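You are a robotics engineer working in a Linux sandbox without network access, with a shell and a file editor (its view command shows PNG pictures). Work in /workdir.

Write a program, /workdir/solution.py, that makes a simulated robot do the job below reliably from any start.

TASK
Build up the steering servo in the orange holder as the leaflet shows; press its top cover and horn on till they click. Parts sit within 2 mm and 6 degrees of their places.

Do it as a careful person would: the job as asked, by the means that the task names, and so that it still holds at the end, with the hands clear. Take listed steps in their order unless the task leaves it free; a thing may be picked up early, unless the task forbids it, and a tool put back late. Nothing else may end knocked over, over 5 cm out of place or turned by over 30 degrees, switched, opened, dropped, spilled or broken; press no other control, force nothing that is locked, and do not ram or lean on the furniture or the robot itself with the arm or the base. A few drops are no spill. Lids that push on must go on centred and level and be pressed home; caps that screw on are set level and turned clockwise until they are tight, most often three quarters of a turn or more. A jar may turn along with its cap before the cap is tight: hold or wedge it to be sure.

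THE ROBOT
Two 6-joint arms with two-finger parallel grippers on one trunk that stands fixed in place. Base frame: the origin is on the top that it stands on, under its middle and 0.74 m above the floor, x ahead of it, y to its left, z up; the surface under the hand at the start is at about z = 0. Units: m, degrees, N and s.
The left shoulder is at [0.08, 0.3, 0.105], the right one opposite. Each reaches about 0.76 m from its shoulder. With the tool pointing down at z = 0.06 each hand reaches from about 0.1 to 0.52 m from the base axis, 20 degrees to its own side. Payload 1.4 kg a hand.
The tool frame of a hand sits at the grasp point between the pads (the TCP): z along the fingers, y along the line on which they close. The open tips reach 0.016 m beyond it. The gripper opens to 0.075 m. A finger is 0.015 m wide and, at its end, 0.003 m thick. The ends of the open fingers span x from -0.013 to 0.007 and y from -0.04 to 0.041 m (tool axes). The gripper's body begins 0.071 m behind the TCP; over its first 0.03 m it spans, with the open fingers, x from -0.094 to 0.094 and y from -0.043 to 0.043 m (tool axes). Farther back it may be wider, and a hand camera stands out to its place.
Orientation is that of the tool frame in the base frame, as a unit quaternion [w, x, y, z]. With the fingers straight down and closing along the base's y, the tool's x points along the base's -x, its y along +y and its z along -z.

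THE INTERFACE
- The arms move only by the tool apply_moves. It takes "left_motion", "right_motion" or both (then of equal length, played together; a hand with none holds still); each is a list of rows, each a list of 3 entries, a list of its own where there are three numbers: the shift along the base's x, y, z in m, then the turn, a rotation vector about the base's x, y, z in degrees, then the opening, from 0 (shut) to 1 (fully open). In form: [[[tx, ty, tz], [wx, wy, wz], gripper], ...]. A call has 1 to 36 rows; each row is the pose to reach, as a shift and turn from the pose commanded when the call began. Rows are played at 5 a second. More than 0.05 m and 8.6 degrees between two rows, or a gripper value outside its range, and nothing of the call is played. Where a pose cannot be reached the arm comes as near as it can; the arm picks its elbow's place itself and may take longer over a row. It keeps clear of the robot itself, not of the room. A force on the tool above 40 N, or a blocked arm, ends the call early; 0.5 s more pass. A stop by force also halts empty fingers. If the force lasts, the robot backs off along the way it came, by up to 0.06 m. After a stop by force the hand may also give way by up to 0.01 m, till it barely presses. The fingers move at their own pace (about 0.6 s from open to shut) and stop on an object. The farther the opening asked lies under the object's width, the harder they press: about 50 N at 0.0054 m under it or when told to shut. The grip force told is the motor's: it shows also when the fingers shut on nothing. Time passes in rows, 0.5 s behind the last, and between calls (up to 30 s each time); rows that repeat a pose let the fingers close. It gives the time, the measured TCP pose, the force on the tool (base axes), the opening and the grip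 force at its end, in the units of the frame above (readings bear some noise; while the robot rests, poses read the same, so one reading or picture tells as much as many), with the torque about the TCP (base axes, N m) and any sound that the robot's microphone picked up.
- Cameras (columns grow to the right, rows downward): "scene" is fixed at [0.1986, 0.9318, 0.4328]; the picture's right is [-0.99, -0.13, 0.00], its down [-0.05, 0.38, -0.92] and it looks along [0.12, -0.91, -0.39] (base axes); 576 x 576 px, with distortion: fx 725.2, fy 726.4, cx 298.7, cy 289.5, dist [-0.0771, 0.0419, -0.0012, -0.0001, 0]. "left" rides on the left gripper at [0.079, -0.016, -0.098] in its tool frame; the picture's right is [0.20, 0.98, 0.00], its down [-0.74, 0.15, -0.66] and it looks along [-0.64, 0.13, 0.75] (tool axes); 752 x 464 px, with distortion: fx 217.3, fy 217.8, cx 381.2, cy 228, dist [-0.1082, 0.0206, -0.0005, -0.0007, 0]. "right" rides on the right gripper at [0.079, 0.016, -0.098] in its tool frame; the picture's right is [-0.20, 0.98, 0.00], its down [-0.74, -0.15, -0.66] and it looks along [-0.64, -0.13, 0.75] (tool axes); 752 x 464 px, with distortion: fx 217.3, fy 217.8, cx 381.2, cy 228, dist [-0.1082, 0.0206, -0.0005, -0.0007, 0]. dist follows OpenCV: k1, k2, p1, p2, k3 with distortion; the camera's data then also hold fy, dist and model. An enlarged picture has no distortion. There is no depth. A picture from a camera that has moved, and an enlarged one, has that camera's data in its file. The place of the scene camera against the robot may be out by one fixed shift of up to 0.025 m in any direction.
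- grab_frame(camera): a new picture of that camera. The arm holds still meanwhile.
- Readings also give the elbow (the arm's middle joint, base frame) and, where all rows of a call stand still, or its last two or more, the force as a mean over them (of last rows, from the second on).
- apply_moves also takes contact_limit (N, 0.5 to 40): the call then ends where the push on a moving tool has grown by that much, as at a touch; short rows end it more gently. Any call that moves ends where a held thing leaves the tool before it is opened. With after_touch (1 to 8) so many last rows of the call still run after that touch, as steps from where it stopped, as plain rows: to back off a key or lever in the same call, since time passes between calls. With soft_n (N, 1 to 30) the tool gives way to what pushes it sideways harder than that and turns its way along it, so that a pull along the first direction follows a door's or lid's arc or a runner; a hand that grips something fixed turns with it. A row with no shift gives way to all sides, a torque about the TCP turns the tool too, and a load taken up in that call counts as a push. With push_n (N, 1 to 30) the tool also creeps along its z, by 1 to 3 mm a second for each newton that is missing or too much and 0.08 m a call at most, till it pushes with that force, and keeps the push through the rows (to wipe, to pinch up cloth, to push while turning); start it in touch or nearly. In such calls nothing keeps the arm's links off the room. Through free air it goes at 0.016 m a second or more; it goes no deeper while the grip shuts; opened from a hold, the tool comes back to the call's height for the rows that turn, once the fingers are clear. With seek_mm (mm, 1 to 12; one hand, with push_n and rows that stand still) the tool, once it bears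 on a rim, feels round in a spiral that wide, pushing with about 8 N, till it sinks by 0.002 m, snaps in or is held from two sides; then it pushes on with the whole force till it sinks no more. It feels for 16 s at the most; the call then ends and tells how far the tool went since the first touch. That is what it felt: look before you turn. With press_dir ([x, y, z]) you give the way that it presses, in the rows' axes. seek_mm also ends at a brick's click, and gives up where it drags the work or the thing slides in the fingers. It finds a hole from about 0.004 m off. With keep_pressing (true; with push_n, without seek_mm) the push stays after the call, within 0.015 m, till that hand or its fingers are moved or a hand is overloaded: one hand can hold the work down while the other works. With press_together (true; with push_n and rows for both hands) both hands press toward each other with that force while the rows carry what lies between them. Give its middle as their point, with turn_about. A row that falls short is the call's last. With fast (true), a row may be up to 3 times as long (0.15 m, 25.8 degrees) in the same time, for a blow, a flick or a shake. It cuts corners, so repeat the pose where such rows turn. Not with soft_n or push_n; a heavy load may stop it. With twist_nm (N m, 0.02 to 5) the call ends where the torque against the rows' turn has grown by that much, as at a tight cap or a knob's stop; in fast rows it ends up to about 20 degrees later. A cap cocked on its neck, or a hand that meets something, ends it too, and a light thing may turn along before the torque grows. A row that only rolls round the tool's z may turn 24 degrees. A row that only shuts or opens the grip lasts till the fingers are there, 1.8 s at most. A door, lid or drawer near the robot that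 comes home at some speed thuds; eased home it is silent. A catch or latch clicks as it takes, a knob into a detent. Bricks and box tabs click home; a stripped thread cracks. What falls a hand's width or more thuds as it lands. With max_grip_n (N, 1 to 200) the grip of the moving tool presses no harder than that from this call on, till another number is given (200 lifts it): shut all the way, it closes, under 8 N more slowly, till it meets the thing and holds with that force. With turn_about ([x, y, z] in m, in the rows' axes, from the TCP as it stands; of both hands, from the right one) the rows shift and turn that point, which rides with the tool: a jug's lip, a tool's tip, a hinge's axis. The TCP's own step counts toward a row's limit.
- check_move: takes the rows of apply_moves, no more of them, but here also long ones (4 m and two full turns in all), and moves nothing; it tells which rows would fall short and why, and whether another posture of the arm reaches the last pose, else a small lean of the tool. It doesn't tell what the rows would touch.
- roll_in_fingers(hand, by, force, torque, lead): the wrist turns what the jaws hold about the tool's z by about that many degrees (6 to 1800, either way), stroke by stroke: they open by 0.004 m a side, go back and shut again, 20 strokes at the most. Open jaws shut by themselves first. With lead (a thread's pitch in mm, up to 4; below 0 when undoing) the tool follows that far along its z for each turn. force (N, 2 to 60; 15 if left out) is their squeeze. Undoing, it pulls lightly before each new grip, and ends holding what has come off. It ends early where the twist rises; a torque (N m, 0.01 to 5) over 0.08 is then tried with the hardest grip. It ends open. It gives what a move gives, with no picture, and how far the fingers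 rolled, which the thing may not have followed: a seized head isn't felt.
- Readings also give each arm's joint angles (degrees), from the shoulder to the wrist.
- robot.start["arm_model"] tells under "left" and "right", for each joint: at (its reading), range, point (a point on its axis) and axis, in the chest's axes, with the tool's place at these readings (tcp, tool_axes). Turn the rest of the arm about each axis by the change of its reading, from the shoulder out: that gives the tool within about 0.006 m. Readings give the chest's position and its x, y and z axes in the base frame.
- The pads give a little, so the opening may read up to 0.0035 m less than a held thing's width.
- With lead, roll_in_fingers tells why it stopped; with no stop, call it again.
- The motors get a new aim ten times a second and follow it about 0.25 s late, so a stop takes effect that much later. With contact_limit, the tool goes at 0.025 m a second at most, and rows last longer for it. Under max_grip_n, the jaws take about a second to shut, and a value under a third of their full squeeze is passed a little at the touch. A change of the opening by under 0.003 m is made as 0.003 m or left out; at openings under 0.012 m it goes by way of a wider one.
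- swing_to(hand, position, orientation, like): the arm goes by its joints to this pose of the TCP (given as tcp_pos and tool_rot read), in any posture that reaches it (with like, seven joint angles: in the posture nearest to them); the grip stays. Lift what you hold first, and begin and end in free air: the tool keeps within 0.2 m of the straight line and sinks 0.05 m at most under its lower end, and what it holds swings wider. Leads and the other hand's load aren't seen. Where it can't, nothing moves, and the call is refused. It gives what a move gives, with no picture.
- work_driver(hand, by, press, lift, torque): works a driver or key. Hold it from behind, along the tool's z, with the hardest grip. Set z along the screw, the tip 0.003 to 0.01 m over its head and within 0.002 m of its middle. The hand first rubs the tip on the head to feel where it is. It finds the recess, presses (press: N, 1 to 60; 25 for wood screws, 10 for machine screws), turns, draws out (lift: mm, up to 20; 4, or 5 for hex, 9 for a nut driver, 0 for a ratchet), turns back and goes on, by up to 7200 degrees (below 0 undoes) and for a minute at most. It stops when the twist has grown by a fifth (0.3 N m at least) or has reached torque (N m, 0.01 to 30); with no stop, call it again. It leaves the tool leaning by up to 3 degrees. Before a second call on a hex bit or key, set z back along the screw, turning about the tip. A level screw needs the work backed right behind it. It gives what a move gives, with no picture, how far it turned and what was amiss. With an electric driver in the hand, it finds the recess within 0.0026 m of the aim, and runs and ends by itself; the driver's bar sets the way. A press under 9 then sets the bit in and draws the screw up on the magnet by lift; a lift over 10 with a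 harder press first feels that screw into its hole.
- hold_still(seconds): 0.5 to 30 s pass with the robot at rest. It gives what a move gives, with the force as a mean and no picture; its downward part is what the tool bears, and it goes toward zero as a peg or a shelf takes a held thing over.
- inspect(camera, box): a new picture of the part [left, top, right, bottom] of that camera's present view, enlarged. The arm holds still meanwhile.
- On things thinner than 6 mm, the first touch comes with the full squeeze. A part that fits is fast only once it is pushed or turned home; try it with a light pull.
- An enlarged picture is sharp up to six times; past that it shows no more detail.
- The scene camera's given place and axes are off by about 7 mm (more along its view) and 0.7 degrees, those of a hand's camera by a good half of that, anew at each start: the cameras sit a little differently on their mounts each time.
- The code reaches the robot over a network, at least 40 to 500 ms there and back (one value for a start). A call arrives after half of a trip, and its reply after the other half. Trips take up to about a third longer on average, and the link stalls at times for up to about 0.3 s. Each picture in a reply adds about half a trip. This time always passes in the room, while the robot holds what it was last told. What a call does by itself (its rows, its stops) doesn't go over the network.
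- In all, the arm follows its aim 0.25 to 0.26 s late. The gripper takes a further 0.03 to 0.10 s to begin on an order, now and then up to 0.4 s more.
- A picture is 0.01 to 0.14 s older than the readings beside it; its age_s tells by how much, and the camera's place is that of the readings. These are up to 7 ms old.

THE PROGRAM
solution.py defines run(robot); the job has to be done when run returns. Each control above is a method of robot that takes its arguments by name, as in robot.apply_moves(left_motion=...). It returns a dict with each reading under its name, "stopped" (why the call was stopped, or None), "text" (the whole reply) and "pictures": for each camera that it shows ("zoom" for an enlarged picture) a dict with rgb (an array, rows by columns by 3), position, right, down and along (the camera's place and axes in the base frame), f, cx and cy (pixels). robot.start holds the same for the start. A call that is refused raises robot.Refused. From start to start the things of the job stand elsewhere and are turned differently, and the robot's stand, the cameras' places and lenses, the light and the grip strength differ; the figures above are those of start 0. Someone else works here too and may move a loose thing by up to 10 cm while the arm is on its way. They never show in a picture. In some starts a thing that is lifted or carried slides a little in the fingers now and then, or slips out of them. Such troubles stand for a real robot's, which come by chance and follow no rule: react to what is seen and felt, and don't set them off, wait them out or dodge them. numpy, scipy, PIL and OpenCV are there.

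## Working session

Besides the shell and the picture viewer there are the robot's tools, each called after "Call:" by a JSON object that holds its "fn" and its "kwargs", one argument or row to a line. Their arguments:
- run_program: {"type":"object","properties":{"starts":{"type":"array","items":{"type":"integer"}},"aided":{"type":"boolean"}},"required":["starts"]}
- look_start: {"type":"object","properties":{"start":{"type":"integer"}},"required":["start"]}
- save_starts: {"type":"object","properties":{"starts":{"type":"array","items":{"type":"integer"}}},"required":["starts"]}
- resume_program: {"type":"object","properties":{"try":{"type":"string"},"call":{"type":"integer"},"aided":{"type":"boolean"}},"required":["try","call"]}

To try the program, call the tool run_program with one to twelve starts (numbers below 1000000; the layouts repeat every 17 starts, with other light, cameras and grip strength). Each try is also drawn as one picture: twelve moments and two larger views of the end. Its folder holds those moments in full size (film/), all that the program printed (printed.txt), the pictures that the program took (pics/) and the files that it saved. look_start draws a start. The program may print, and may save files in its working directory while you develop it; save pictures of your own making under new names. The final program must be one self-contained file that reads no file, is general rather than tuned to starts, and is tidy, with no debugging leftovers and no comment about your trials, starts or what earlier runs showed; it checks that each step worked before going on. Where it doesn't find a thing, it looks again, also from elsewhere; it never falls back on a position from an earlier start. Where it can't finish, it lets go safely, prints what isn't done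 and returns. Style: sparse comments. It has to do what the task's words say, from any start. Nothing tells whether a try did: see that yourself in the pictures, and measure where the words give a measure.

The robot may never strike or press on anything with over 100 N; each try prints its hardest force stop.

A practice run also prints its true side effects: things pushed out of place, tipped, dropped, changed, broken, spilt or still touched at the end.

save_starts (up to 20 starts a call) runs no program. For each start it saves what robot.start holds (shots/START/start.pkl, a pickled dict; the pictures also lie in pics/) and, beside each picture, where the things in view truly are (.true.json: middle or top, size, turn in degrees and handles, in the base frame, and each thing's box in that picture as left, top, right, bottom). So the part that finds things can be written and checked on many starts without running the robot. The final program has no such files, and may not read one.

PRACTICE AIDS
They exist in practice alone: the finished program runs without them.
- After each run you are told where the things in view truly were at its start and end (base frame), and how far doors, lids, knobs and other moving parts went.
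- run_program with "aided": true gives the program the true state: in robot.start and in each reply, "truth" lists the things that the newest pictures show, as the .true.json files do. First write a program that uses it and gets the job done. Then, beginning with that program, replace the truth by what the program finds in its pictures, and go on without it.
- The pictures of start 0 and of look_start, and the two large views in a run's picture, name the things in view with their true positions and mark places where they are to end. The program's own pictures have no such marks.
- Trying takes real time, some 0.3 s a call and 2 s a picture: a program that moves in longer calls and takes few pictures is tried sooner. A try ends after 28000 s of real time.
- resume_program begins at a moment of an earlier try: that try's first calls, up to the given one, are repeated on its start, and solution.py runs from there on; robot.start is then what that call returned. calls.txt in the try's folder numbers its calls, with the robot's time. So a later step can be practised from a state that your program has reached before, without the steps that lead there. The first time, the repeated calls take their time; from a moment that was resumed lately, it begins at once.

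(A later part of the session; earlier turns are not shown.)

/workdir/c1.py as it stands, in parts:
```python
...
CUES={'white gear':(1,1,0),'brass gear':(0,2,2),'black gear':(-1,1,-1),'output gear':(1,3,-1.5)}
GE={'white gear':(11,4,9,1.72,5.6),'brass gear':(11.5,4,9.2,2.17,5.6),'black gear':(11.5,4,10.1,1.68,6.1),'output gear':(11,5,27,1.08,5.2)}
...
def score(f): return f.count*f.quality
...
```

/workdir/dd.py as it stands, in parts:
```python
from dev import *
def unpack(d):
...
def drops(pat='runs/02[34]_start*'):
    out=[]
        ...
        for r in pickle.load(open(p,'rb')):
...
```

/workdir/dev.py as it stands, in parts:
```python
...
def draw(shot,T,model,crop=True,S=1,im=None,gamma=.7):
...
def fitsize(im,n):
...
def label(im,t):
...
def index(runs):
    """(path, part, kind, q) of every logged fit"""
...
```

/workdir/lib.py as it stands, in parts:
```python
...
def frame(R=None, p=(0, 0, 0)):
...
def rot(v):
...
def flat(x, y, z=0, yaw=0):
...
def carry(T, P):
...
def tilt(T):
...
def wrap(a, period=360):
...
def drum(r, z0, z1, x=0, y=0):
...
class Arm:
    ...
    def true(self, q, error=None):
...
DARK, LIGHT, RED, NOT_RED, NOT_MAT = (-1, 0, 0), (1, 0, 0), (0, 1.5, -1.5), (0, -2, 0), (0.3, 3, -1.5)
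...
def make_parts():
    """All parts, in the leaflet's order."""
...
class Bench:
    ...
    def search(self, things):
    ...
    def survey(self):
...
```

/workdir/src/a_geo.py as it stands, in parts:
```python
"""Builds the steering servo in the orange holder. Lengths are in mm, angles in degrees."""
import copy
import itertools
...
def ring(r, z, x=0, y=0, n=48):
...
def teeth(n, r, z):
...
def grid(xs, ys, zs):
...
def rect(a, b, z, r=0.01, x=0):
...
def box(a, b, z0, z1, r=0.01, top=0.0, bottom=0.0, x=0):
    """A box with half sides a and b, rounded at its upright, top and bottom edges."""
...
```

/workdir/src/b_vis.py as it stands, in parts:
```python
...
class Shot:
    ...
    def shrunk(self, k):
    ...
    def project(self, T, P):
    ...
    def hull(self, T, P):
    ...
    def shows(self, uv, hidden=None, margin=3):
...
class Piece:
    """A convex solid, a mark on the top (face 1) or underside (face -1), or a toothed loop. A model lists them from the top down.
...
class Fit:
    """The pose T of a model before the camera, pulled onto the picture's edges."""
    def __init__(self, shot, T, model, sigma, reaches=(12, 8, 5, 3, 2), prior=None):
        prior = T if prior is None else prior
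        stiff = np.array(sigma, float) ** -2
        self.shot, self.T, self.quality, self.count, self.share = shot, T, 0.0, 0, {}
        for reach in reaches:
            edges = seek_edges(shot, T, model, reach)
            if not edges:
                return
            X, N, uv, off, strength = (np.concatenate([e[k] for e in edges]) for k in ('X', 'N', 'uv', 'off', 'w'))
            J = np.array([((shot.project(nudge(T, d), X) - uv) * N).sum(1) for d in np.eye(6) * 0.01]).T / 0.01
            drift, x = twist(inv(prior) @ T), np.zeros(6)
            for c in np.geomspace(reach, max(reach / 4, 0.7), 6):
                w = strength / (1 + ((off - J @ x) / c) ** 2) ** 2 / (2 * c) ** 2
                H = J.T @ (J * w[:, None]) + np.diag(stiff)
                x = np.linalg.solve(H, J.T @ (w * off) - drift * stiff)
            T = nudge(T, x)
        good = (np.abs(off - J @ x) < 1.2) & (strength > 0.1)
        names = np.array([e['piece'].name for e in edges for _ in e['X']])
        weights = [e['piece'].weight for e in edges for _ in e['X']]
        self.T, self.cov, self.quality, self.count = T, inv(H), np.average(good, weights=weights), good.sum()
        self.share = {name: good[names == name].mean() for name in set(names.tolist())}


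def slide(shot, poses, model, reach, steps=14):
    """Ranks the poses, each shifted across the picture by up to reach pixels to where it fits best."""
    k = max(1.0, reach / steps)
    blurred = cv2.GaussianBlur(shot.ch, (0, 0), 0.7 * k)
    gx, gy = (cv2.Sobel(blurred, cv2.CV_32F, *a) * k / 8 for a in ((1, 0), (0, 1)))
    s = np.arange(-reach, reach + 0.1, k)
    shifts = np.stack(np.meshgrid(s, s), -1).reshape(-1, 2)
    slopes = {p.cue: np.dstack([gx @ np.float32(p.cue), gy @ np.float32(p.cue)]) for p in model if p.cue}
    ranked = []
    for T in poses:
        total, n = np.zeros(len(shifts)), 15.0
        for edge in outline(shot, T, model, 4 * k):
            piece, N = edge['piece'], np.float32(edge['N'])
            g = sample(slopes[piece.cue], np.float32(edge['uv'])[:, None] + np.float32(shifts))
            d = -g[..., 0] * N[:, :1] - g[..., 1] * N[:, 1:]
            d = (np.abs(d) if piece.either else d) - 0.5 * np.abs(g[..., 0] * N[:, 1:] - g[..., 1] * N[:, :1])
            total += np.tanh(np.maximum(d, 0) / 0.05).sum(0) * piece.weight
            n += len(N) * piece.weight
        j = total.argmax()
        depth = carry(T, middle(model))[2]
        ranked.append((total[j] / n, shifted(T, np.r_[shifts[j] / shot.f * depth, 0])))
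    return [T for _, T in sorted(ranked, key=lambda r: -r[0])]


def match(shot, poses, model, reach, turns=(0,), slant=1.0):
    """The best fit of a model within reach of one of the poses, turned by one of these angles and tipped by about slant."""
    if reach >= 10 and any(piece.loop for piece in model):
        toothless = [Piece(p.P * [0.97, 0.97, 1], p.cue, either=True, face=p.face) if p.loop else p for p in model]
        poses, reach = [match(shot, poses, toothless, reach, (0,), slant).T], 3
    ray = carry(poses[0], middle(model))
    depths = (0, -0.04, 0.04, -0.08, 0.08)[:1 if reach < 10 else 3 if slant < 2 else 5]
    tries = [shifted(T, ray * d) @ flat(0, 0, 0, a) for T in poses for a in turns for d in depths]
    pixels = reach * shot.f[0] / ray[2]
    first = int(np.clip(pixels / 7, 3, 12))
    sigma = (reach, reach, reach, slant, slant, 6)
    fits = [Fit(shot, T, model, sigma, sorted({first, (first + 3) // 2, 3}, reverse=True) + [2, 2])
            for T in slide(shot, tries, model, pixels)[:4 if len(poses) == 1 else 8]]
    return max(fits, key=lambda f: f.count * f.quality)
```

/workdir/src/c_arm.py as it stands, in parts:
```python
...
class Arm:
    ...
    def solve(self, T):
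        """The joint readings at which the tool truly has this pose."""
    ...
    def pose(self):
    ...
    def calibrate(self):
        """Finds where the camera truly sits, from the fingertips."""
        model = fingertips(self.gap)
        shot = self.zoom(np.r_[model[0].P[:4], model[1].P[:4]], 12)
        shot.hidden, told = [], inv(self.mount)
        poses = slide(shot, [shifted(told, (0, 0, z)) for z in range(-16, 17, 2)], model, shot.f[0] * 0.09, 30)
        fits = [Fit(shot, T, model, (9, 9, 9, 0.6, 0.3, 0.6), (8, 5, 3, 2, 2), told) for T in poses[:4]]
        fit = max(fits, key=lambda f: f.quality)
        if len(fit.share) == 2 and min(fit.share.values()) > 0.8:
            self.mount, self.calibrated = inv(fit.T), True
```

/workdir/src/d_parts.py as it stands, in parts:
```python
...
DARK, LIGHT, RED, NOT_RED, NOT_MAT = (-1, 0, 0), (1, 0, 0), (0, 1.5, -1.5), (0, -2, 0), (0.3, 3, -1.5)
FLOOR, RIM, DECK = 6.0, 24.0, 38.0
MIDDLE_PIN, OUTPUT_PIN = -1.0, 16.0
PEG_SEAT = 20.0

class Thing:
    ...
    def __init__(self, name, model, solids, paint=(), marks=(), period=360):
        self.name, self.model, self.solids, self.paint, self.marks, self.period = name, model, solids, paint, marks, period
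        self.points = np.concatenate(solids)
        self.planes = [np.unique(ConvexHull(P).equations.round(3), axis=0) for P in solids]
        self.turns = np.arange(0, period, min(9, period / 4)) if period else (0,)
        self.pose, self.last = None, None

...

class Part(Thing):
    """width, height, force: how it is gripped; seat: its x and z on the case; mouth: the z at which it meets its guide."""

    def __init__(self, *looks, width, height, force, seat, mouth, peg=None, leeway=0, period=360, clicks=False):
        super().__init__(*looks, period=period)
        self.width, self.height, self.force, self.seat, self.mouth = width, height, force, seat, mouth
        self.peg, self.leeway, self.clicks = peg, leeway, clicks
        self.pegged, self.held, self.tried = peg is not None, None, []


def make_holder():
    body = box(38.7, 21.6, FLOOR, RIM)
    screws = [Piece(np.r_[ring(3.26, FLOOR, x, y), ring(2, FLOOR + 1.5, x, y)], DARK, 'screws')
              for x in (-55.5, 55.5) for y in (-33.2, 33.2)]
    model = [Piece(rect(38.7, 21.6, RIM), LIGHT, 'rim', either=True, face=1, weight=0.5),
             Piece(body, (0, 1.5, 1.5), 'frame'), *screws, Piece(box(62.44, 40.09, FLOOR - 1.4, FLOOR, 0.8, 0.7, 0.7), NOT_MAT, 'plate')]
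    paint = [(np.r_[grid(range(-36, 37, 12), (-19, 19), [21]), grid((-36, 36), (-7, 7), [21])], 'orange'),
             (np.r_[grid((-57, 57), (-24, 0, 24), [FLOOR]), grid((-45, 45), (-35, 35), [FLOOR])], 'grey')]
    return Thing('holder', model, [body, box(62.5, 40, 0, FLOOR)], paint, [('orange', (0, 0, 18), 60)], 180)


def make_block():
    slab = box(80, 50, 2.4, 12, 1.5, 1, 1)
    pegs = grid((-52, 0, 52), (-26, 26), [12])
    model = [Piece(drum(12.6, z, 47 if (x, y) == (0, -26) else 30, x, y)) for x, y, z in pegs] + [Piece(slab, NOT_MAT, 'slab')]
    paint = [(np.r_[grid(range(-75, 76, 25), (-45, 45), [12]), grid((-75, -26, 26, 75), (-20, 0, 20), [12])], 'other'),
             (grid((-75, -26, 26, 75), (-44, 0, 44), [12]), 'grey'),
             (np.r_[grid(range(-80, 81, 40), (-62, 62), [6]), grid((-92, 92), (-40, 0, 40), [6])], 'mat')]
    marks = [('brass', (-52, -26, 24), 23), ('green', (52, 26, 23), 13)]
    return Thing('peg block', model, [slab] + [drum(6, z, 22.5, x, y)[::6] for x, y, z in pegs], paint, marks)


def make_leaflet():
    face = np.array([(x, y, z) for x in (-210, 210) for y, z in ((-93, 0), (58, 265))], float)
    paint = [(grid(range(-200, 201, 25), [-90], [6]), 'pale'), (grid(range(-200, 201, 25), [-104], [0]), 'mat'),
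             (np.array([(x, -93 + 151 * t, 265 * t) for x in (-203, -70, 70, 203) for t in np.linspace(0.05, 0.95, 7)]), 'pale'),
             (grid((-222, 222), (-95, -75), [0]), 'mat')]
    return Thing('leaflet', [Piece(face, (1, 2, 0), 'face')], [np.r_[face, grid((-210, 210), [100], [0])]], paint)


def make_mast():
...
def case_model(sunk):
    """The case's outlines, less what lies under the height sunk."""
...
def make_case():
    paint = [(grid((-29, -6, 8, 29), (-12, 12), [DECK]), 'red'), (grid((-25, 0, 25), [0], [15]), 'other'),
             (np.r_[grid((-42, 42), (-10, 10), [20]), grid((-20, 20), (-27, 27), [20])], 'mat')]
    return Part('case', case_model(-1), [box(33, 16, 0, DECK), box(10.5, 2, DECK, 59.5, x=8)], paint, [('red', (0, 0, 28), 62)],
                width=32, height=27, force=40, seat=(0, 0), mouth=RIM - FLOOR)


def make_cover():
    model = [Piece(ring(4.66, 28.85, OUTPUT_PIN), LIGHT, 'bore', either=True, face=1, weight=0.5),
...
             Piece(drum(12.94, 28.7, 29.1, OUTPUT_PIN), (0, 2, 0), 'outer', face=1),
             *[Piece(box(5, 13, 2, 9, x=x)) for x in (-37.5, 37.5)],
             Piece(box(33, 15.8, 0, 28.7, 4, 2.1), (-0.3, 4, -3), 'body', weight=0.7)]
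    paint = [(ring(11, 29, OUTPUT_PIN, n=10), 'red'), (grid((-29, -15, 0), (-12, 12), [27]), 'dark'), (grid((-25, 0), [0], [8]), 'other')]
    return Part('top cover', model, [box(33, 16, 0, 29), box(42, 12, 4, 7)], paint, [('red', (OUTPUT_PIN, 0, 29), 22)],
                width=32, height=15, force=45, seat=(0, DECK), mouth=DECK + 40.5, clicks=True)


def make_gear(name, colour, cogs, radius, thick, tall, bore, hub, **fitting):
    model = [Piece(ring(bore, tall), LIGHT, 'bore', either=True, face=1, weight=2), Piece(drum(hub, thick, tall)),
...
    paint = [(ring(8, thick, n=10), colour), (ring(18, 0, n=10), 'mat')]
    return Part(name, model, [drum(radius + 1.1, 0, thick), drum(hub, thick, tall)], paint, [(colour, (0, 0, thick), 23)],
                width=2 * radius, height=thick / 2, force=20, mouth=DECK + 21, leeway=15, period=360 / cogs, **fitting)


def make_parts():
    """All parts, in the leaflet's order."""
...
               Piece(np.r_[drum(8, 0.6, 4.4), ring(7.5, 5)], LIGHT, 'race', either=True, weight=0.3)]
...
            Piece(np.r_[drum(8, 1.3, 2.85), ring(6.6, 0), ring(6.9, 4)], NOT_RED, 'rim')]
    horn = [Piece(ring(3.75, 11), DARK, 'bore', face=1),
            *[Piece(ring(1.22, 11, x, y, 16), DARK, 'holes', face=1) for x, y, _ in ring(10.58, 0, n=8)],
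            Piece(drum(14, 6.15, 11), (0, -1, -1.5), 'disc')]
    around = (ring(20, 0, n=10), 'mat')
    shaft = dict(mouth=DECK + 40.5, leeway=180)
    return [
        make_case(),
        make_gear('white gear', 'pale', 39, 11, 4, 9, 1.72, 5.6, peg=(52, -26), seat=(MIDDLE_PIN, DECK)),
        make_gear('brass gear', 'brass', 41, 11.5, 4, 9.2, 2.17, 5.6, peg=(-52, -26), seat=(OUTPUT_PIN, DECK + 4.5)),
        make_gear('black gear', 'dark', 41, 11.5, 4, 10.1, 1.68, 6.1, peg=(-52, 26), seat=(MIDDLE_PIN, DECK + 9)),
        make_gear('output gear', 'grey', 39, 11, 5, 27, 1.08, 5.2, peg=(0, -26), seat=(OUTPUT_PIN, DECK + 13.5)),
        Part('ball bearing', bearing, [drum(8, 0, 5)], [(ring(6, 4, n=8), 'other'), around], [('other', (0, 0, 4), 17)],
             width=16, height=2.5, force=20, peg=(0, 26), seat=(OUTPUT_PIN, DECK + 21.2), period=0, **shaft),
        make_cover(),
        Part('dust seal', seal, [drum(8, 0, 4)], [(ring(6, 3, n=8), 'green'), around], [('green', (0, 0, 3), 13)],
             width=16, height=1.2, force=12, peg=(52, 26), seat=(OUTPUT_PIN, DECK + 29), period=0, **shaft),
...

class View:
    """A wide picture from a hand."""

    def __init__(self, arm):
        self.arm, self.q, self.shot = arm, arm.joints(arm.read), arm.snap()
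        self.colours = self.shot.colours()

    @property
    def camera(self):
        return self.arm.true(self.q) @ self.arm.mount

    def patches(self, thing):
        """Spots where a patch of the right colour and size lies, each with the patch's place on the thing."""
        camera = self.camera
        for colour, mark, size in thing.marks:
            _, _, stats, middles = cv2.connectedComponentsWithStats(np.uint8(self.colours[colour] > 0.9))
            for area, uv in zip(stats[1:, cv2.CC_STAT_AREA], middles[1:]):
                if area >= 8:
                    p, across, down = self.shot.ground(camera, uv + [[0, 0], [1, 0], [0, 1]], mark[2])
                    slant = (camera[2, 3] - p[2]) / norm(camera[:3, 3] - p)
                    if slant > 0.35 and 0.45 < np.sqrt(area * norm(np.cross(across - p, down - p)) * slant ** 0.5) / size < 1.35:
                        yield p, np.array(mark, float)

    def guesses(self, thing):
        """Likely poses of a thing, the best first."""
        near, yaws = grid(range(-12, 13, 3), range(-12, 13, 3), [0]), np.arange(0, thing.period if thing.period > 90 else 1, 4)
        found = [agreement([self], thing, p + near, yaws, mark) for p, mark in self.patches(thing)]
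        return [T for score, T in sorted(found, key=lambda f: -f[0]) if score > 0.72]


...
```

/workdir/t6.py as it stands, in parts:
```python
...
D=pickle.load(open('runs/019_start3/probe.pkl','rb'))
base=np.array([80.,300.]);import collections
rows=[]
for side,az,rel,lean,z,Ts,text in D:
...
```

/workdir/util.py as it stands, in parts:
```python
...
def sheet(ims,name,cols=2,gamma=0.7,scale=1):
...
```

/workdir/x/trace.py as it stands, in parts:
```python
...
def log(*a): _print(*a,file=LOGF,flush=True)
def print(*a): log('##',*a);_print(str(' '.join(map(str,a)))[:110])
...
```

View /workdir/pics/a.png

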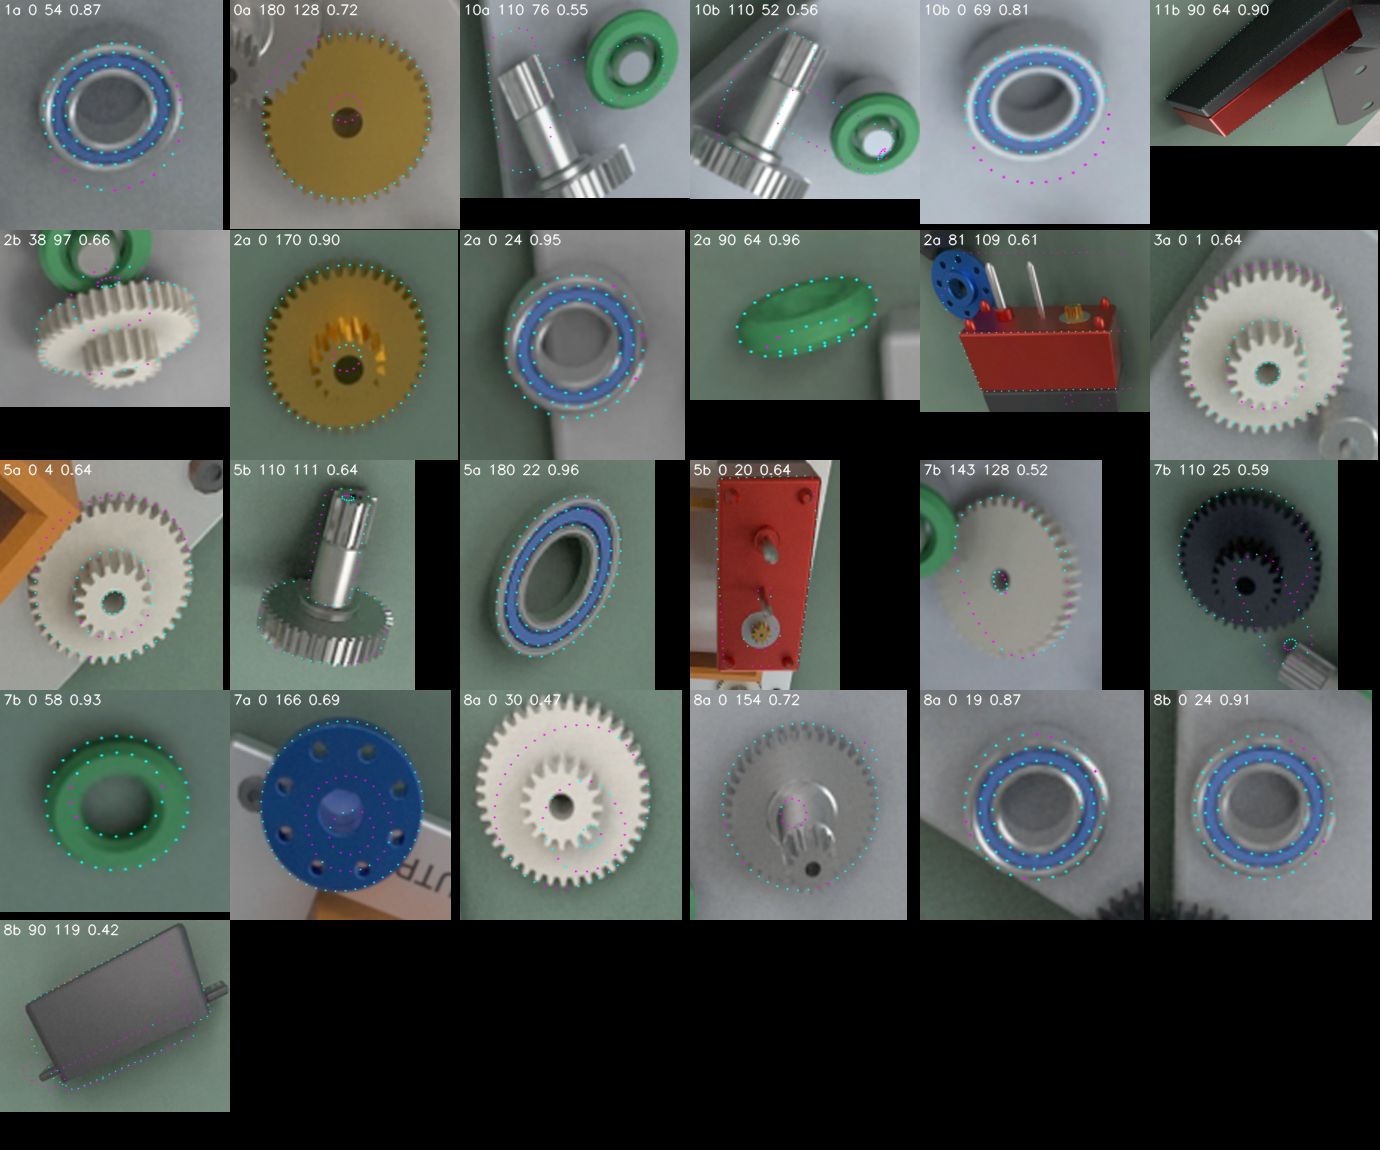

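```bash
cd /workdir && python3 - <<'E'
s=open('src/b_vis.py').read()
s=s.replace('''    """Ranks the poses, each shifted across the picture by up to reach pixels to where it fits best."""''','''    """Each pose shifted across the picture, by up to reach pixels, to where it fits best, with its score."""''')
s=s.replace('''    ranked = []
''','''    slid = []
''').replace("ranked.append((total","slid.append((total").replace('''    return [T for _, T in sorted(ranked, key=lambda r: -r[0])]
''','''    return slid


def foremost(slid, n):
    return [T for _, T in sorted(slid, key=lambda s: -s[0])[:n]]
''')
s=s.replace("for T in slide(shot, tries, model, pixels)[:4 if len(poses) == 1 else 8]]","for T in foremost(slide(shot, tries, model, pixels), 4 if len(poses) == 1 else 8)]")
s=s.replace("self.shot, self.T, self.quality, self.count, self.share = shot, T, 0.0, 0, {}","self.shot, self.T, self.quality, self.count, self.merit, self.share = shot, T, 0.0, 0, 0.0, {}")
s=s.replace("        self.share = {name","        self.merit = good @ weights * self.quality\n        self.share = {name")
s=s.replace("weights = [e['piece'].weight for e in edges for _ in e['X']]","weights = np.array([e['piece'].weight for e in edges for _ in e['X']])")
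open('src/b_vis.py','w').write(s)
s=open('src/c_arm.py').read()
s=s.replace("told) for T in poses[:4]]","told) for T in foremost(poses, 4)]")
open('src/c_arm.py','w').write(s)
E
python3 build.py; cat > c2.py <<'E'
from dd import *
import sys,time
from c1 import rough as rough0,GE,CUES
def rough(part):
    m=rough0(part)
    for p in m:
        if p.name=='bore' and part.name!='top cover': p.weight=1.5;p.either=part.name in('output gear','horn','black gear')
    if part.name=='output gear': m[1:2]=[Piece(drum(4,7.7,27),CUES[part.name],'hub',either=True),Piece(drum(5.2,5,7.7),LIGHT,'collar',either=True,weight=.5)]
    if part.name in GE: m[-2].P=drum(GE[part.name][0]+.8,0,GE[part.name][1])
    return m
def attitudes(part):
    rests={'case':(0,90,180,270),'top cover':(0,90,180,270),'output gear':(0,110)}.get(part.name,(0,180) if part.period else (0,90))
    if part.period==360: tips=[(t,0,0) for t in range(0,360,30)]+[(0,-25,0),(0,25,0)]
    else: tips=[(t,0,0) for t in (0,20,45,70,90,110,140,160,180)[:9 if part.period else 5]]
    return [(rot([0,0,a])@rot(v),v[0] in rests and not v[1]) for v in tips for a in range(0,360,15 if part.period==360 else 360 if v[0]%180==0 else 20 if v[0] in rests else 30)]
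def recognise(part,looks,p,reach,N=10):
    model=rough(part);mid=(part.points.min(0)+part.points.max(0))/2
    res=1.6 if part.period==360 else 3
    small=[s.shrunk(min(1,res*carry(inv(c),p)[2]/s.f[0])) for s,c in looks];cams=[c for s,c in looks]
    A=attitudes(part)
    slid=[slide(s,[inv(c)@frame(R,p-R@mid) for R,_ in A],model,reach*res,20) for s,c in zip(small,cams)]
    total=[sum(v[i][0] for v in slid)*(1.1 if A[i][1] else 1) for i in range(len(A))]
    out=[]
    for i in np.argsort(total)[::-1][:N]:
        tip=1 if A[i][1] and A[i][0][2,2]**2>.99 else 4 if A[i][1] else 8
        fits=[Fit(s,v[i][1],model,(8,8,8,tip,tip,8),(6,4,3,2,2)) for s,v in zip(small,slid)]
        W=[c@f.T for c,f in zip(cams,fits)];M=[carry(w,mid) for w in W]
        H=[]
        for m,c in zip(M,cams):
            r=(m-c[:3,3])/norm(m-c[:3,3]);H.append(np.eye(3)-.97*np.outer(r,r))
        q=np.linalg.solve(sum(H),sum(h@m for h,m in zip(H,M)));res2=np.mean([(m-q)@h@(m-q) for h,m in zip(H,M)])
        R=Rotation.from_matrix([w[:3,:3] for w in W]).mean().as_matrix()
        dis=np.mean([tilt(frame(R.T)@w) for w in W])
        out.append((sum(f.merit for f in fits)*(1.12 if A[i][1] else 1)/(1+res2/50+(dis/20)**2),frame(R,q-R@mid),q,fits,res2**.5,dis))
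    return max(out,key=lambda o:o[0]),model
if __name__=='__main__':
    parts={p.name:p for p in make_parts()};rng=np.random.default_rng(0);ims=[];bad=0;tot=0;G={};Q=[]
    for d in drops(): G.setdefault((d['id'][:-1],d['part']),[]).append(d)
    for (st,name),ds in G.items():
        if sys.argv[1:] and not any(a in name for a in sys.argv[1:]): continue
        part=parts[name];t=ds[0]['truth'];c=np.array(t['centre'])*1e3;looks=[]
        for d in ds:
            s=unpack(d['zoom'])
            for n,P in d['poses'].items():
                if n in parts and P is not None and n!=name: s.hidden=s.hidden+[s.hull(inv(d['camera'])@P,S)[1] for S in parts[n].solids]
            if s.shows(s.project(inv(d['camera']),c[None]),margin=1)[0]: looks.append((s,d['camera']))
        if len(looks)<2: continue
        t0=time.time();p=c+rng.uniform(-8,8,3)
        for reach in (20,5): (m,W,p,fits,r,dis),model=recognise(part,looks,p,reach)
        tl=tilt(W);e=tl-t['tilt']
        if not part.period: e=min(tl,180-tl)-min(t['tilt'],180-t['tilt'])
        err=p-c;tot+=1;q=np.mean([f.quality for f in fits]);Q.append((name[:3],round(q,2)))
        wrong=abs(e)>10 or norm(err)>25
        if wrong or q<.65 or len(sys.argv)>1:
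            print(st,name[:6],t['tilt'],'%.0f'%tl,err.round(0),'q%.2f r%.1f d%.0f'%(q,r,dis),'%.1fs'%(time.time()-t0),'WRONG'*int(wrong))
            if wrong or q<.65: ims+=[label(fitsize(draw(f.shot,f.T,model,S=3),230),f"{st} {t['tilt']} {tl:.0f} {f.quality:.2f}") for f in fits]
        bad+=wrong
    print(bad,tot);sheet(ims[:30],'a',6,1)
E
time python3 c2.py
```

```text
1 white  0 42 [-8. -2. -3.] q0.72 r0.9 d1 1.4s WRONG
11 white  0 161 [ 2. -8.  0.] q0.70 r0.3 d2 1.4s WRONG
2 case 81 0 [16.  8.  1.] q0.59 r1.0 d0 4.4s WRONG
5 white  0 0 [ 4. -6. -3.] q0.63 r1.2 d0 1.5s 
3 37
real	1m43.984s
user	1m44.139s
sys	0m0.160s
```

```bash
cd /workdir && sed -i "s/if n in parts and P is not None and n!=name:/if n in parts and P is not None and n!=name and norm(P[:2,3]-c[:2])<70:/" c2.py && time python3 c2.py
```

```text
1 white  0 42 [-8. -2. -3.] q0.72 r0.9 d1 0.9s WRONG
11 white  0 161 [ 3. -8. -2.] q0.70 r0.2 d1 0.9s WRONG
2 case 81 0 [16.  8.  1.] q0.59 r1.0 d0 4.4s WRONG
5 white  0 0 [ 3. -7. -2.] q0.62 r0.8 d0 0.9s 
5 output 110 110 [ 4. -8.  1.] q0.65 r1.7 d1 1.3s 
7 ball b 90 90 [6. 6. 2.] q0.63 r0.6 d1 0.6s 
8 ball b 0 20 [-16.   5.  -5.] q0.90 r1.0 d3 0.7s WRONG
4 71
real	2m1.582s
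user	2m1.879s
sys	0m0.212s
```

View /workdir/pics/a.png

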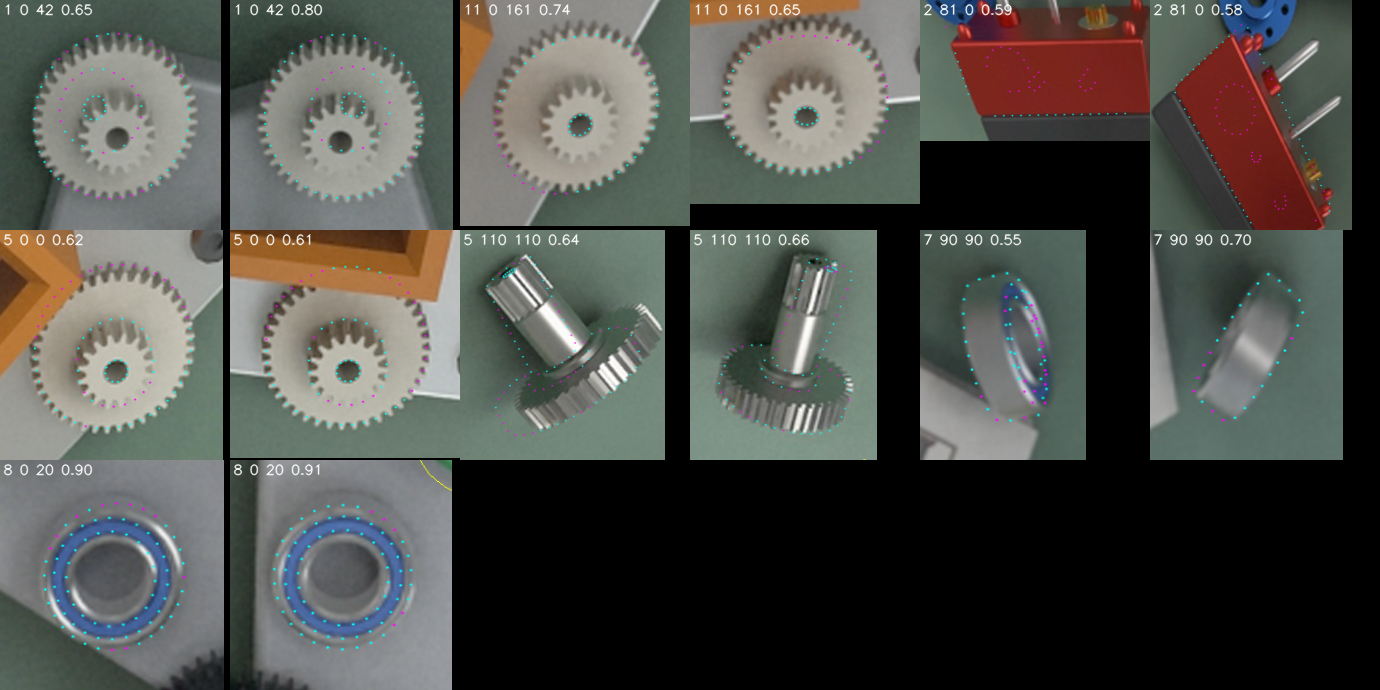

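```bash
cd /workdir && python3 - <<'E'
s=open('src/d_parts.py').read()
a=s.index('class Part(Thing):');b=s.index('def make_holder')
s=s[:a]+'''class Part(Thing):
    """A piece of the servo.

    across, height, force: how it is gripped; seat: its x and z on the case; mouth: the z at which it meets its guide;
    rough: its outlines from any side; rests: the tilts at which it lies still.
    """

    def __init__(self, *looks, across, height, force, seat, mouth, rough, rests, peg=None, leeway=0, period=360, clicks=False):
        super().__init__(*looks, period=period)
        self.across, self.height, self.force, self.seat, self.mouth = across, height, force, seat, mouth
        self.rough, self.rests, self.peg, self.leeway, self.clicks = rough, rests, peg, leeway, clicks
        self.boxy, self.pegged, self.held, self.tried = period == 360, peg is not None, None, []
        self.middle = (self.points.min(0) + self.points.max(0)) / 2
        self.detail = 1.6 if self.boxy else 3

    @property
    def tumbled(self):
        return self.pose is not None and tilt(self.pose) > 4

    @property
    def lengthwise(self):
        """A box on its side or its back is taken by its ends."""
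        return self.boxy and self.tumbled and (abs(self.pose[2, 1]) > abs(self.pose[2, 0]) + 0.35 or tilt(self.pose) > 135)

    @property
    def width(self):
        return LENGTH if self.lengthwise else self.across

    def yaw(self, pose):
        """The yaw of a hand that closes squarely on the part; None if any will do."""
        x, y, _ = pose[:3, 0 if self.lengthwise else 1] if self.boxy else np.cross(pose[:3, 2], (0, 0, 1))
        return np.degrees(np.arctan2(-x, y)) if np.hypot(x, y) > 0.2 else None

    def attitudes(self):
        """Ways in which it may lie, each with whether it would rest so on a flat top."""
        if self.boxy:
            tips = [(t, 0, 0) for t in range(0, 360, 30)] + [(0, -25, 0), (0, 25, 0)]
        else:
            tips = [(t, 0, 0) for t in (0, 20, 45, 70, 90, 110, 140, 160, 180) if self.period or t <= 90]
        return [(rot([0, 0, a]) @ rot(v), v[0] in self.rests and not v[1])
                for v in tips for a in range(0, 360, 15 if self.boxy else 20 if v[0] % 180 else 360)]


'''+s[b:]
s=s.replace("PEG_SEAT = 20.0","PEG_SEAT, LENGTH = 20.0, 66.0")
s=s.replace("        self.points = np.concatenate(solids)\n","        self.points = np.concatenate(solids)\n        self.size = np.ptp(self.points, axis=0).max()\n")
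s=s.replace("width=32, height=27, force=40, seat=(0, 0), mouth=RIM - FLOOR)","across=32, height=27, force=40, seat=(0, 0), mouth=RIM - FLOOR, rough=case_model(-1), rests=(0, 90, 180, 270))")
a=s.index('def make_cover');b=s.index('class View')
s=s[:a]+'''def make_cover():
    grey = (-0.3, 4, -3)
    top = [Piece(ring(4.66, 28.85, OUTPUT_PIN), LIGHT, 'bore', either=True, face=1, weight=0.5),
           Piece(ring(8.94, 28.8, OUTPUT_PIN), NOT_RED, 'inner', face=1, weight=0.4),
           Piece(drum(12.94, 28.7, 29.1, OUTPUT_PIN), (0, 2, 0), 'outer', face=1)]
    body = Piece(box(33, 15.8, 0, 28.7, 4, 2.1), grey, 'body', weight=0.7)
    model = [*top, *[Piece(box(5, 13, 2, 9, x=x)) for x in (-37.5, 37.5)], body]
    rough = [*top, body, *[Piece(box(4.5, 12, 4, 7, x=x), grey, 'lugs') for x in (-37.5, 37.5)],
             Piece(rect(31, 14, 0, 2), DARK, 'mouth', face=-1, weight=0.7)]
    paint = [(ring(11, 29, OUTPUT_PIN, n=10), 'red'), (grid((-29, -15, 0), (-12, 12), [27]), 'dark'), (grid((-25, 0), [0], [8]), 'other')]
    return Part('top cover', model, [box(33, 16, 0, 29), box(42, 12, 4, 7)], paint, [('red', (OUTPUT_PIN, 0, 29), 22)],
                across=32, height=17, force=45, seat=(0, DECK), mouth=DECK + 40.5, rough=rough, rests=(0, 90, 180, 270), clicks=True)


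def make_gear(name, colour, cue, cogs, radius, thick, tall, bore, hub, **fitting):
    shaft = tall > 2 * radius
    hole = Piece(ring(bore, tall), LIGHT, 'bore', either=True, face=1, weight=2)
    model = [hole, Piece(drum(hub, thick, tall)), Piece(teeth(cogs, radius + 0.5, thick), LIGHT, 'teeth', either=True, face=1, loop=True)]
    faces = [Piece(ring(radius + 0.4, z), LIGHT, 'face', either=True, face=face, weight=0.5) for z, face in ((thick, 1), (0, -1))]
    rough = [hole, Piece(drum(4 if shaft else hub, thick, tall), LIGHT, 'hub', either=True, weight=1 if shaft else 0.5), faces[0],
             Piece(drum(radius + 0.8, 0, thick), cue, 'disc', either=shaft), faces[1],
             Piece(ring(2.1 if shaft else bore, 0), DARK, 'bore', face=-1, weight=2)]
    paint = [(ring(8, thick, n=10), colour), (ring(18, 0, n=10), 'mat')]
    return Part(name, model, [drum(radius + 1.1, 0, thick), drum(hub, thick, tall)], paint, [(colour, (0, 0, thick), 23)],
                across=2 * radius, height=thick / 2, force=20, mouth=DECK + 21, rough=rough, rests=(0, 110 if shaft else 180),
                leeway=15, period=360 / cogs, **fitting)


def make_ring(name, model, thick, colour, patch, **fitting):
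    """A ring that is the same either way up."""
    rough = model + [Piece(p.P * [1, 1, 0], p.cue, p.name, p.either, -1, weight=p.weight) for p in model if p.face]
    paint = [(ring(6, thick - 1, n=8), colour), (ring(20, 0, n=10), 'mat')]
    return Part(name, model, [drum(8, 0, thick)], paint, [(colour, (0, 0, thick - 1), patch)], across=16, mouth=DECK + 40.5,
                rough=rough, rests=(0, 90), leeway=180, period=0, **fitting)


def make_horn():
    bore, disc = Piece(ring(3.75, 11), DARK, 'bore', face=1), Piece(drum(14, 6.15, 11), (0, -1, -1.5), 'disc')
    holes = [Piece(ring(1.22, 11, x, y, 16), DARK, 'holes', face=1) for x, y, _ in ring(10.58, 0, n=8)]
    rough = [Piece(ring(3.75, 11), LIGHT, 'bore', either=True, face=1, weight=1.5), disc,
             Piece(drum(7, 0, 6), LIGHT, 'hub', either=True, weight=0.5), Piece(ring(3.9, 0), DARK, 'bore', face=-1, weight=1.5)]
    paint = [(ring(7, 11, n=8), 'blue'), (ring(20, 0, n=10), 'mat')]
    return Part('horn', [bore, *holes, disc], [drum(14, 6, 11), drum(7, 0, 6)], paint, [('blue', (0, 0, 9), 28)], across=28, height=8,
                force=40, seat=(OUTPUT_PIN, DECK + 33), mouth=DECK + 40.5, rough=rough, rests=(0, 180), period=45, clicks=True)


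def make_parts():
    """All parts, in the leaflet's order."""
    bearing = [Piece(ring(5.29, 5), (0, 2, 2), 'inner', face=1), Piece(ring(6.77, 5), (0, -2, -2), 'outer', face=1),
               Piece(np.r_[drum(8, 0.6, 4.4), ring(7.5, 5)], LIGHT, 'race', either=True, weight=0.4)]
    seal = [Piece(ring(5.24, 4), LIGHT, 'lip', either=True, face=1, weight=0.4),
            Piece(np.r_[drum(8, 1.3, 2.85), ring(6.6, 0), ring(6.9, 4)], NOT_RED, 'rim')]
    return [
        make_case(),
        make_gear('white gear', 'pale', (1, 1, 0), 39, 11, 4, 9, 1.72, 5.6, peg=(52, -26), seat=(MIDDLE_PIN, DECK)),
        make_gear('brass gear', 'brass', (0, 2, 2), 41, 11.5, 4, 9.2, 2.17, 5.6, peg=(-52, -26), seat=(OUTPUT_PIN, DECK + 4.5)),
        make_gear('black gear', 'dark', (-1, 1, -1), 41, 11.5, 4, 10.1, 1.68, 6.1, peg=(-52, 26), seat=(MIDDLE_PIN, DECK + 9)),
        make_gear('output gear', 'grey', (1, 3, -1.5), 39, 11, 5, 27, 1.08, 5.2, peg=(0, -26), seat=(OUTPUT_PIN, DECK + 13.5)),
        make_ring('ball bearing', bearing, 5, 'other', 17, height=2.5, force=20, peg=(0, 26), seat=(OUTPUT_PIN, DECK + 21.2)),
        make_cover(),
        make_ring('dust seal', seal, 4, 'green', 13, height=1.2, force=12, peg=(52, 26), seat=(OUTPUT_PIN, DECK + 29)),
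        make_horn()]


'''+s[b:]
s=s.rstrip('\n')+'''


Finding = collections.namedtuple('Finding', 'merit quality place pose')


def recognise(part, looks, p, reach):
    """The pose near p, of all in which a part may lie, that fits these pictures and their cameras best."""
    attitudes, findings = part.attitudes(), []
    slid = [slide(shot, [inv(camera) @ frame(R, p - R @ part.middle) for R, _ in attitudes], part.rough, reach * part.detail, 20)
            for shot, camera in looks]
    scores = [sum(s[i][0] for s in slid) * (1 + 0.15 * rests) for i, (_, rests) in enumerate(attitudes)]
    for i in np.argsort(scores)[-12:]:
        R, rests = attitudes[i]
        slant = 8 if not rests else 1 if abs(R[2, 2]) > 0.99 else 4
        fits = [Fit(shot, s[i][1], part.rough, (8, 8, 8, slant, slant, 8), (6, 4, 3, 2, 2)) for (shot, _), s in zip(looks, slid)]
        seen = [camera @ fit.T for (_, camera), fit in zip(looks, fits)]
        places = [carry(T, part.middle) for T in seen]
        rays = [m - camera[:3, 3] for m, (_, camera) in zip(places, looks)]
        trust = [np.eye(3) - 0.97 * np.outer(r, r) / (r @ r) for r in rays]
        place = np.linalg.solve(sum(trust), sum(W @ m for W, m in zip(trust, places)))
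        R = Rotation.from_matrix([T[:3, :3] for T in seen]).mean().as_matrix()
        spread = np.mean([(m - place) @ W @ (m - place) / 50 + (tilt(frame(R.T) @ T) / 20) ** 2 for W, m, T in zip(trust, places, seen)])
        quality = np.mean([fit.quality * (fit.count >= 15) for fit in fits]) / (1 + spread)
        merit = np.mean([fit.merit for fit in fits]) * (1 + 0.15 * rests) / (1 + spread)
        findings.append(Finding(merit, quality, place, frame(R, place - R @ part.middle)))
    return max(findings, key=lambda f: f.merit)


'''
open('src/d_parts.py','w').write(s)
s=open('src/a_geo.py').read().replace("import copy","import collections\nimport copy");open('src/a_geo.py','w').write(s)
E
python3 build.py; cat > c3.py <<'E'
from dd import *
import sys,time
parts={p.name:p for p in make_parts()};rng=np.random.default_rng(0);ims=[];bad=0;tot=0;G={};Q={}
for d in drops(): G.setdefault((d['id'][:-1],d['part']),[]).append(d)
for (st,name),ds in G.items():
    if sys.argv[1:] and not any(a in name for a in sys.argv[1:]): continue
    part=parts[name];t=ds[0]['truth'];c=np.array(t['centre'])*1e3;looks=[]
    for d in ds:
        s=unpack(d['zoom'])
        for n,P in d['poses'].items():
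            if n in parts and P is not None and n!=name and norm(P[:2,3]-c[:2])<70: s.hidden=s.hidden+[s.hull(inv(d['camera'])@P,S)[1] for S in parts[n].solids]
        if s.shows(s.project(inv(d['camera']),c[None]),margin=1)[0]: looks.append((s.shrunk(min(1,part.detail*carry(inv(d['camera']),c)[2]/s.f[0])),d['camera']))
    if len(looks)<2: continue
    t0=time.time();p=c+rng.uniform(-8,8,3)
    for reach in (20,5): f=recognise(part,looks,p,reach);p=f.place
    tl=tilt(f.pose);e=tl-t['tilt']
    if not part.period: e=min(tl,180-tl)-min(t['tilt'],180-t['tilt'])
    err=p-c;tot+=1;Q.setdefault(name,[]).append('%.2f/%.0f'%(f.quality,f.merit))
    wrong=abs(e)>10 or norm(err)>25
    if wrong: print(st,name[:6],t['tilt'],'%.0f'%tl,err.round(0),'q%.2f'%f.quality)
    bad+=wrong
print(bad,tot)
for k,v in Q.items(): print(k,*v)
E
time python3 c3.py
```

```text
2 case 81 0 [16.  8.  1.] q0.59
1 71
white gear 0.77/70 0.71/60 0.68/54 0.67/51 0.93/58 0.72/59 0.65/50 0.68/42 0.66/54
brass gear 0.86/94 0.79/56 0.77/30 0.80/77 0.82/80 0.85/81 0.80/78 0.83/79 0.81/80
black gear 0.80/76 0.84/64 0.81/78 0.81/69 0.80/76 0.74/47 0.92/86 0.81/80 0.76/70
output gear 0.76/72 0.76/71 0.74/64 0.76/70 0.60/47 0.80/59 0.72/64
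ball bearing 0.88/50 0.86/46 0.93/56 0.85/48 0.91/63 0.58/9 0.88/52
top cover 0.91/94 0.72/46 0.88/90 0.75/38 0.88/93 0.85/84 0.72/70 0.89/80 0.66/43
dust seal 0.93/38 0.94/39 0.86/33 0.87/23 0.97/41 0.92/36 0.94/40
horn 0.89/85 0.89/71 0.86/77 0.91/73 0.92/97 0.81/57 0.87/80
case 1.00/49 0.99/81 0.59/23 0.87/68 0.99/75 1.00/67 0.86/74
real	2m48.599s
user	2m48.394s
sys	0m0.196s
```

```bash
cd /workdir && grep -B12 -m1 "cannot get the fingers" runs/024_start7/log.txt | cut -c1-150 | head -14; python3 - <<'E'
import json,glob,re,numpy as np
from lib import *
for d in sorted(glob.glob('runs/021_start*')+glob.glob('runs/018_start*')):
    s=int(d.split('start')[1])
    m=re.search(r'== survey.*leaflet \(([-\d.]+),([-\d.]+),0.0 yaw ([-\d.]+)',open(d+'/log.txt').read())
    T=[t for f in glob.glob(f'shots/{s}/pics/*.true.json') for t in json.load(open(f))['things'] if t['name']=='leaflet']
    if not m or not T: continue
    P=flat(float(m[1]),float(m[2]),0,float(m[3]));t=T[0]
    print(s,carry(inv(P),np.array(t['centre'])*1e3)[:2].round(0),round(wrap(t['yaw']-float(m[3]))),end=' | ')
print(t)
E
```

```text
  l holder ok (363.6,136.1,-1.7 yaw -133.2 tilt 0.0) f051 q=0.98 n=524 [frame:0.99 plate:1.00 rim:0.96 screws:0.83]
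== plan dust seal (445.2,319.6,20.0 yaw -153.3 tilt 0.0) 30.5 left [ 2.9 16. ] call 158
  l peg block ok (477.9,358.4,2.6 yaw -153.2 tilt 0.1) f052 q=0.98 n=181 [slab:0.98]
  l dust seal ok (447.0,312.2,17.4 yaw -153.8 tilt 0.1) f053 q=0.96 n=121 [lip:0.80 rim:1.00]
  l dust seal ok (448.2,312.2,18.8 yaw -153.8 tilt 0.2) f054 q=0.94 n=123 [lip:0.68 rim:1.00]
  l dust seal ok (448.3,312.2,19.3 yaw -153.2 tilt 0.1) f055 q=0.93 n=120 [lip:0.62 rim:1.00]
  l dust seal ok (447.9,312.0,20.0 yaw -154.0 tilt 0.1) f056 q=0.95 n=130 [lip:0.73 rim:1.00]
  l dust seal ok (447.8,312.8,20.1 yaw -153.5 tilt 0.1) f057 q=0.95 n=128 [lip:0.72 rim:1.00]
  l dust seal ok (447.7,313.6,19.8 yaw -153.5 tilt 0.0) f058 q=0.93 n=121 [lip:0.63 rim:1.00]
  l dust seal ok (447.5,314.2,19.8 yaw -153.9 tilt 0.1) f059 q=0.93 n=122 [lip:0.63 rim:1.00]
  l dust seal ok (447.4,314.4,19.9 yaw -153.4 tilt 0.2) f060 q=0.93 n=124 [lip:0.64 rim:1.00]
  l dust seal ok (446.7,314.8,19.9 yaw -153.3 tilt 0.1) f061 q=0.94 n=127 [lip:0.69 rim:1.00]
  ! take cannot get the fingers round the dust seal f061 q=0.94 n=127 [lip:0.69 rim:1.00]
1 [-19.  11.] 1 | 10 [-35.  -8.] 4 | 11 [-70.   9.] -2 | 12 [-27.  18.] 0 | 2 [82. 24.] 3 | 3 [-61.   7.] -8 | 4 [-141.    9.] -8 | 5 [-14.  -6.] 1 | 6 [15.  8.] -3 | 7 [27.  0.] -3 | 8 [13. 22.] -4 | 9 [3. 4.] -2 | 12 [-28.  14.] 1 | 13 [1. 4.] -2 | 14 [ 5. -1.] 1 | 15 [ 6. 11.] -5 | 16 [-18.   7.] 1 | 3 [-4.  2.] -2 | 4 [ 6. -8.] 0 | 6 [-29.  18.] -8 | 9 [-188.   50.] -15 | {'name': 'leaflet', 'centre': [0.635, 0.088, 0.133], 'size': [0.42, 0.193, 0.265], 'yaw': -132.0, 'tilt': 0, 'foot_top_z': [0.0, 0.265], 'box': [-3, 53, 252, 434]}
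```

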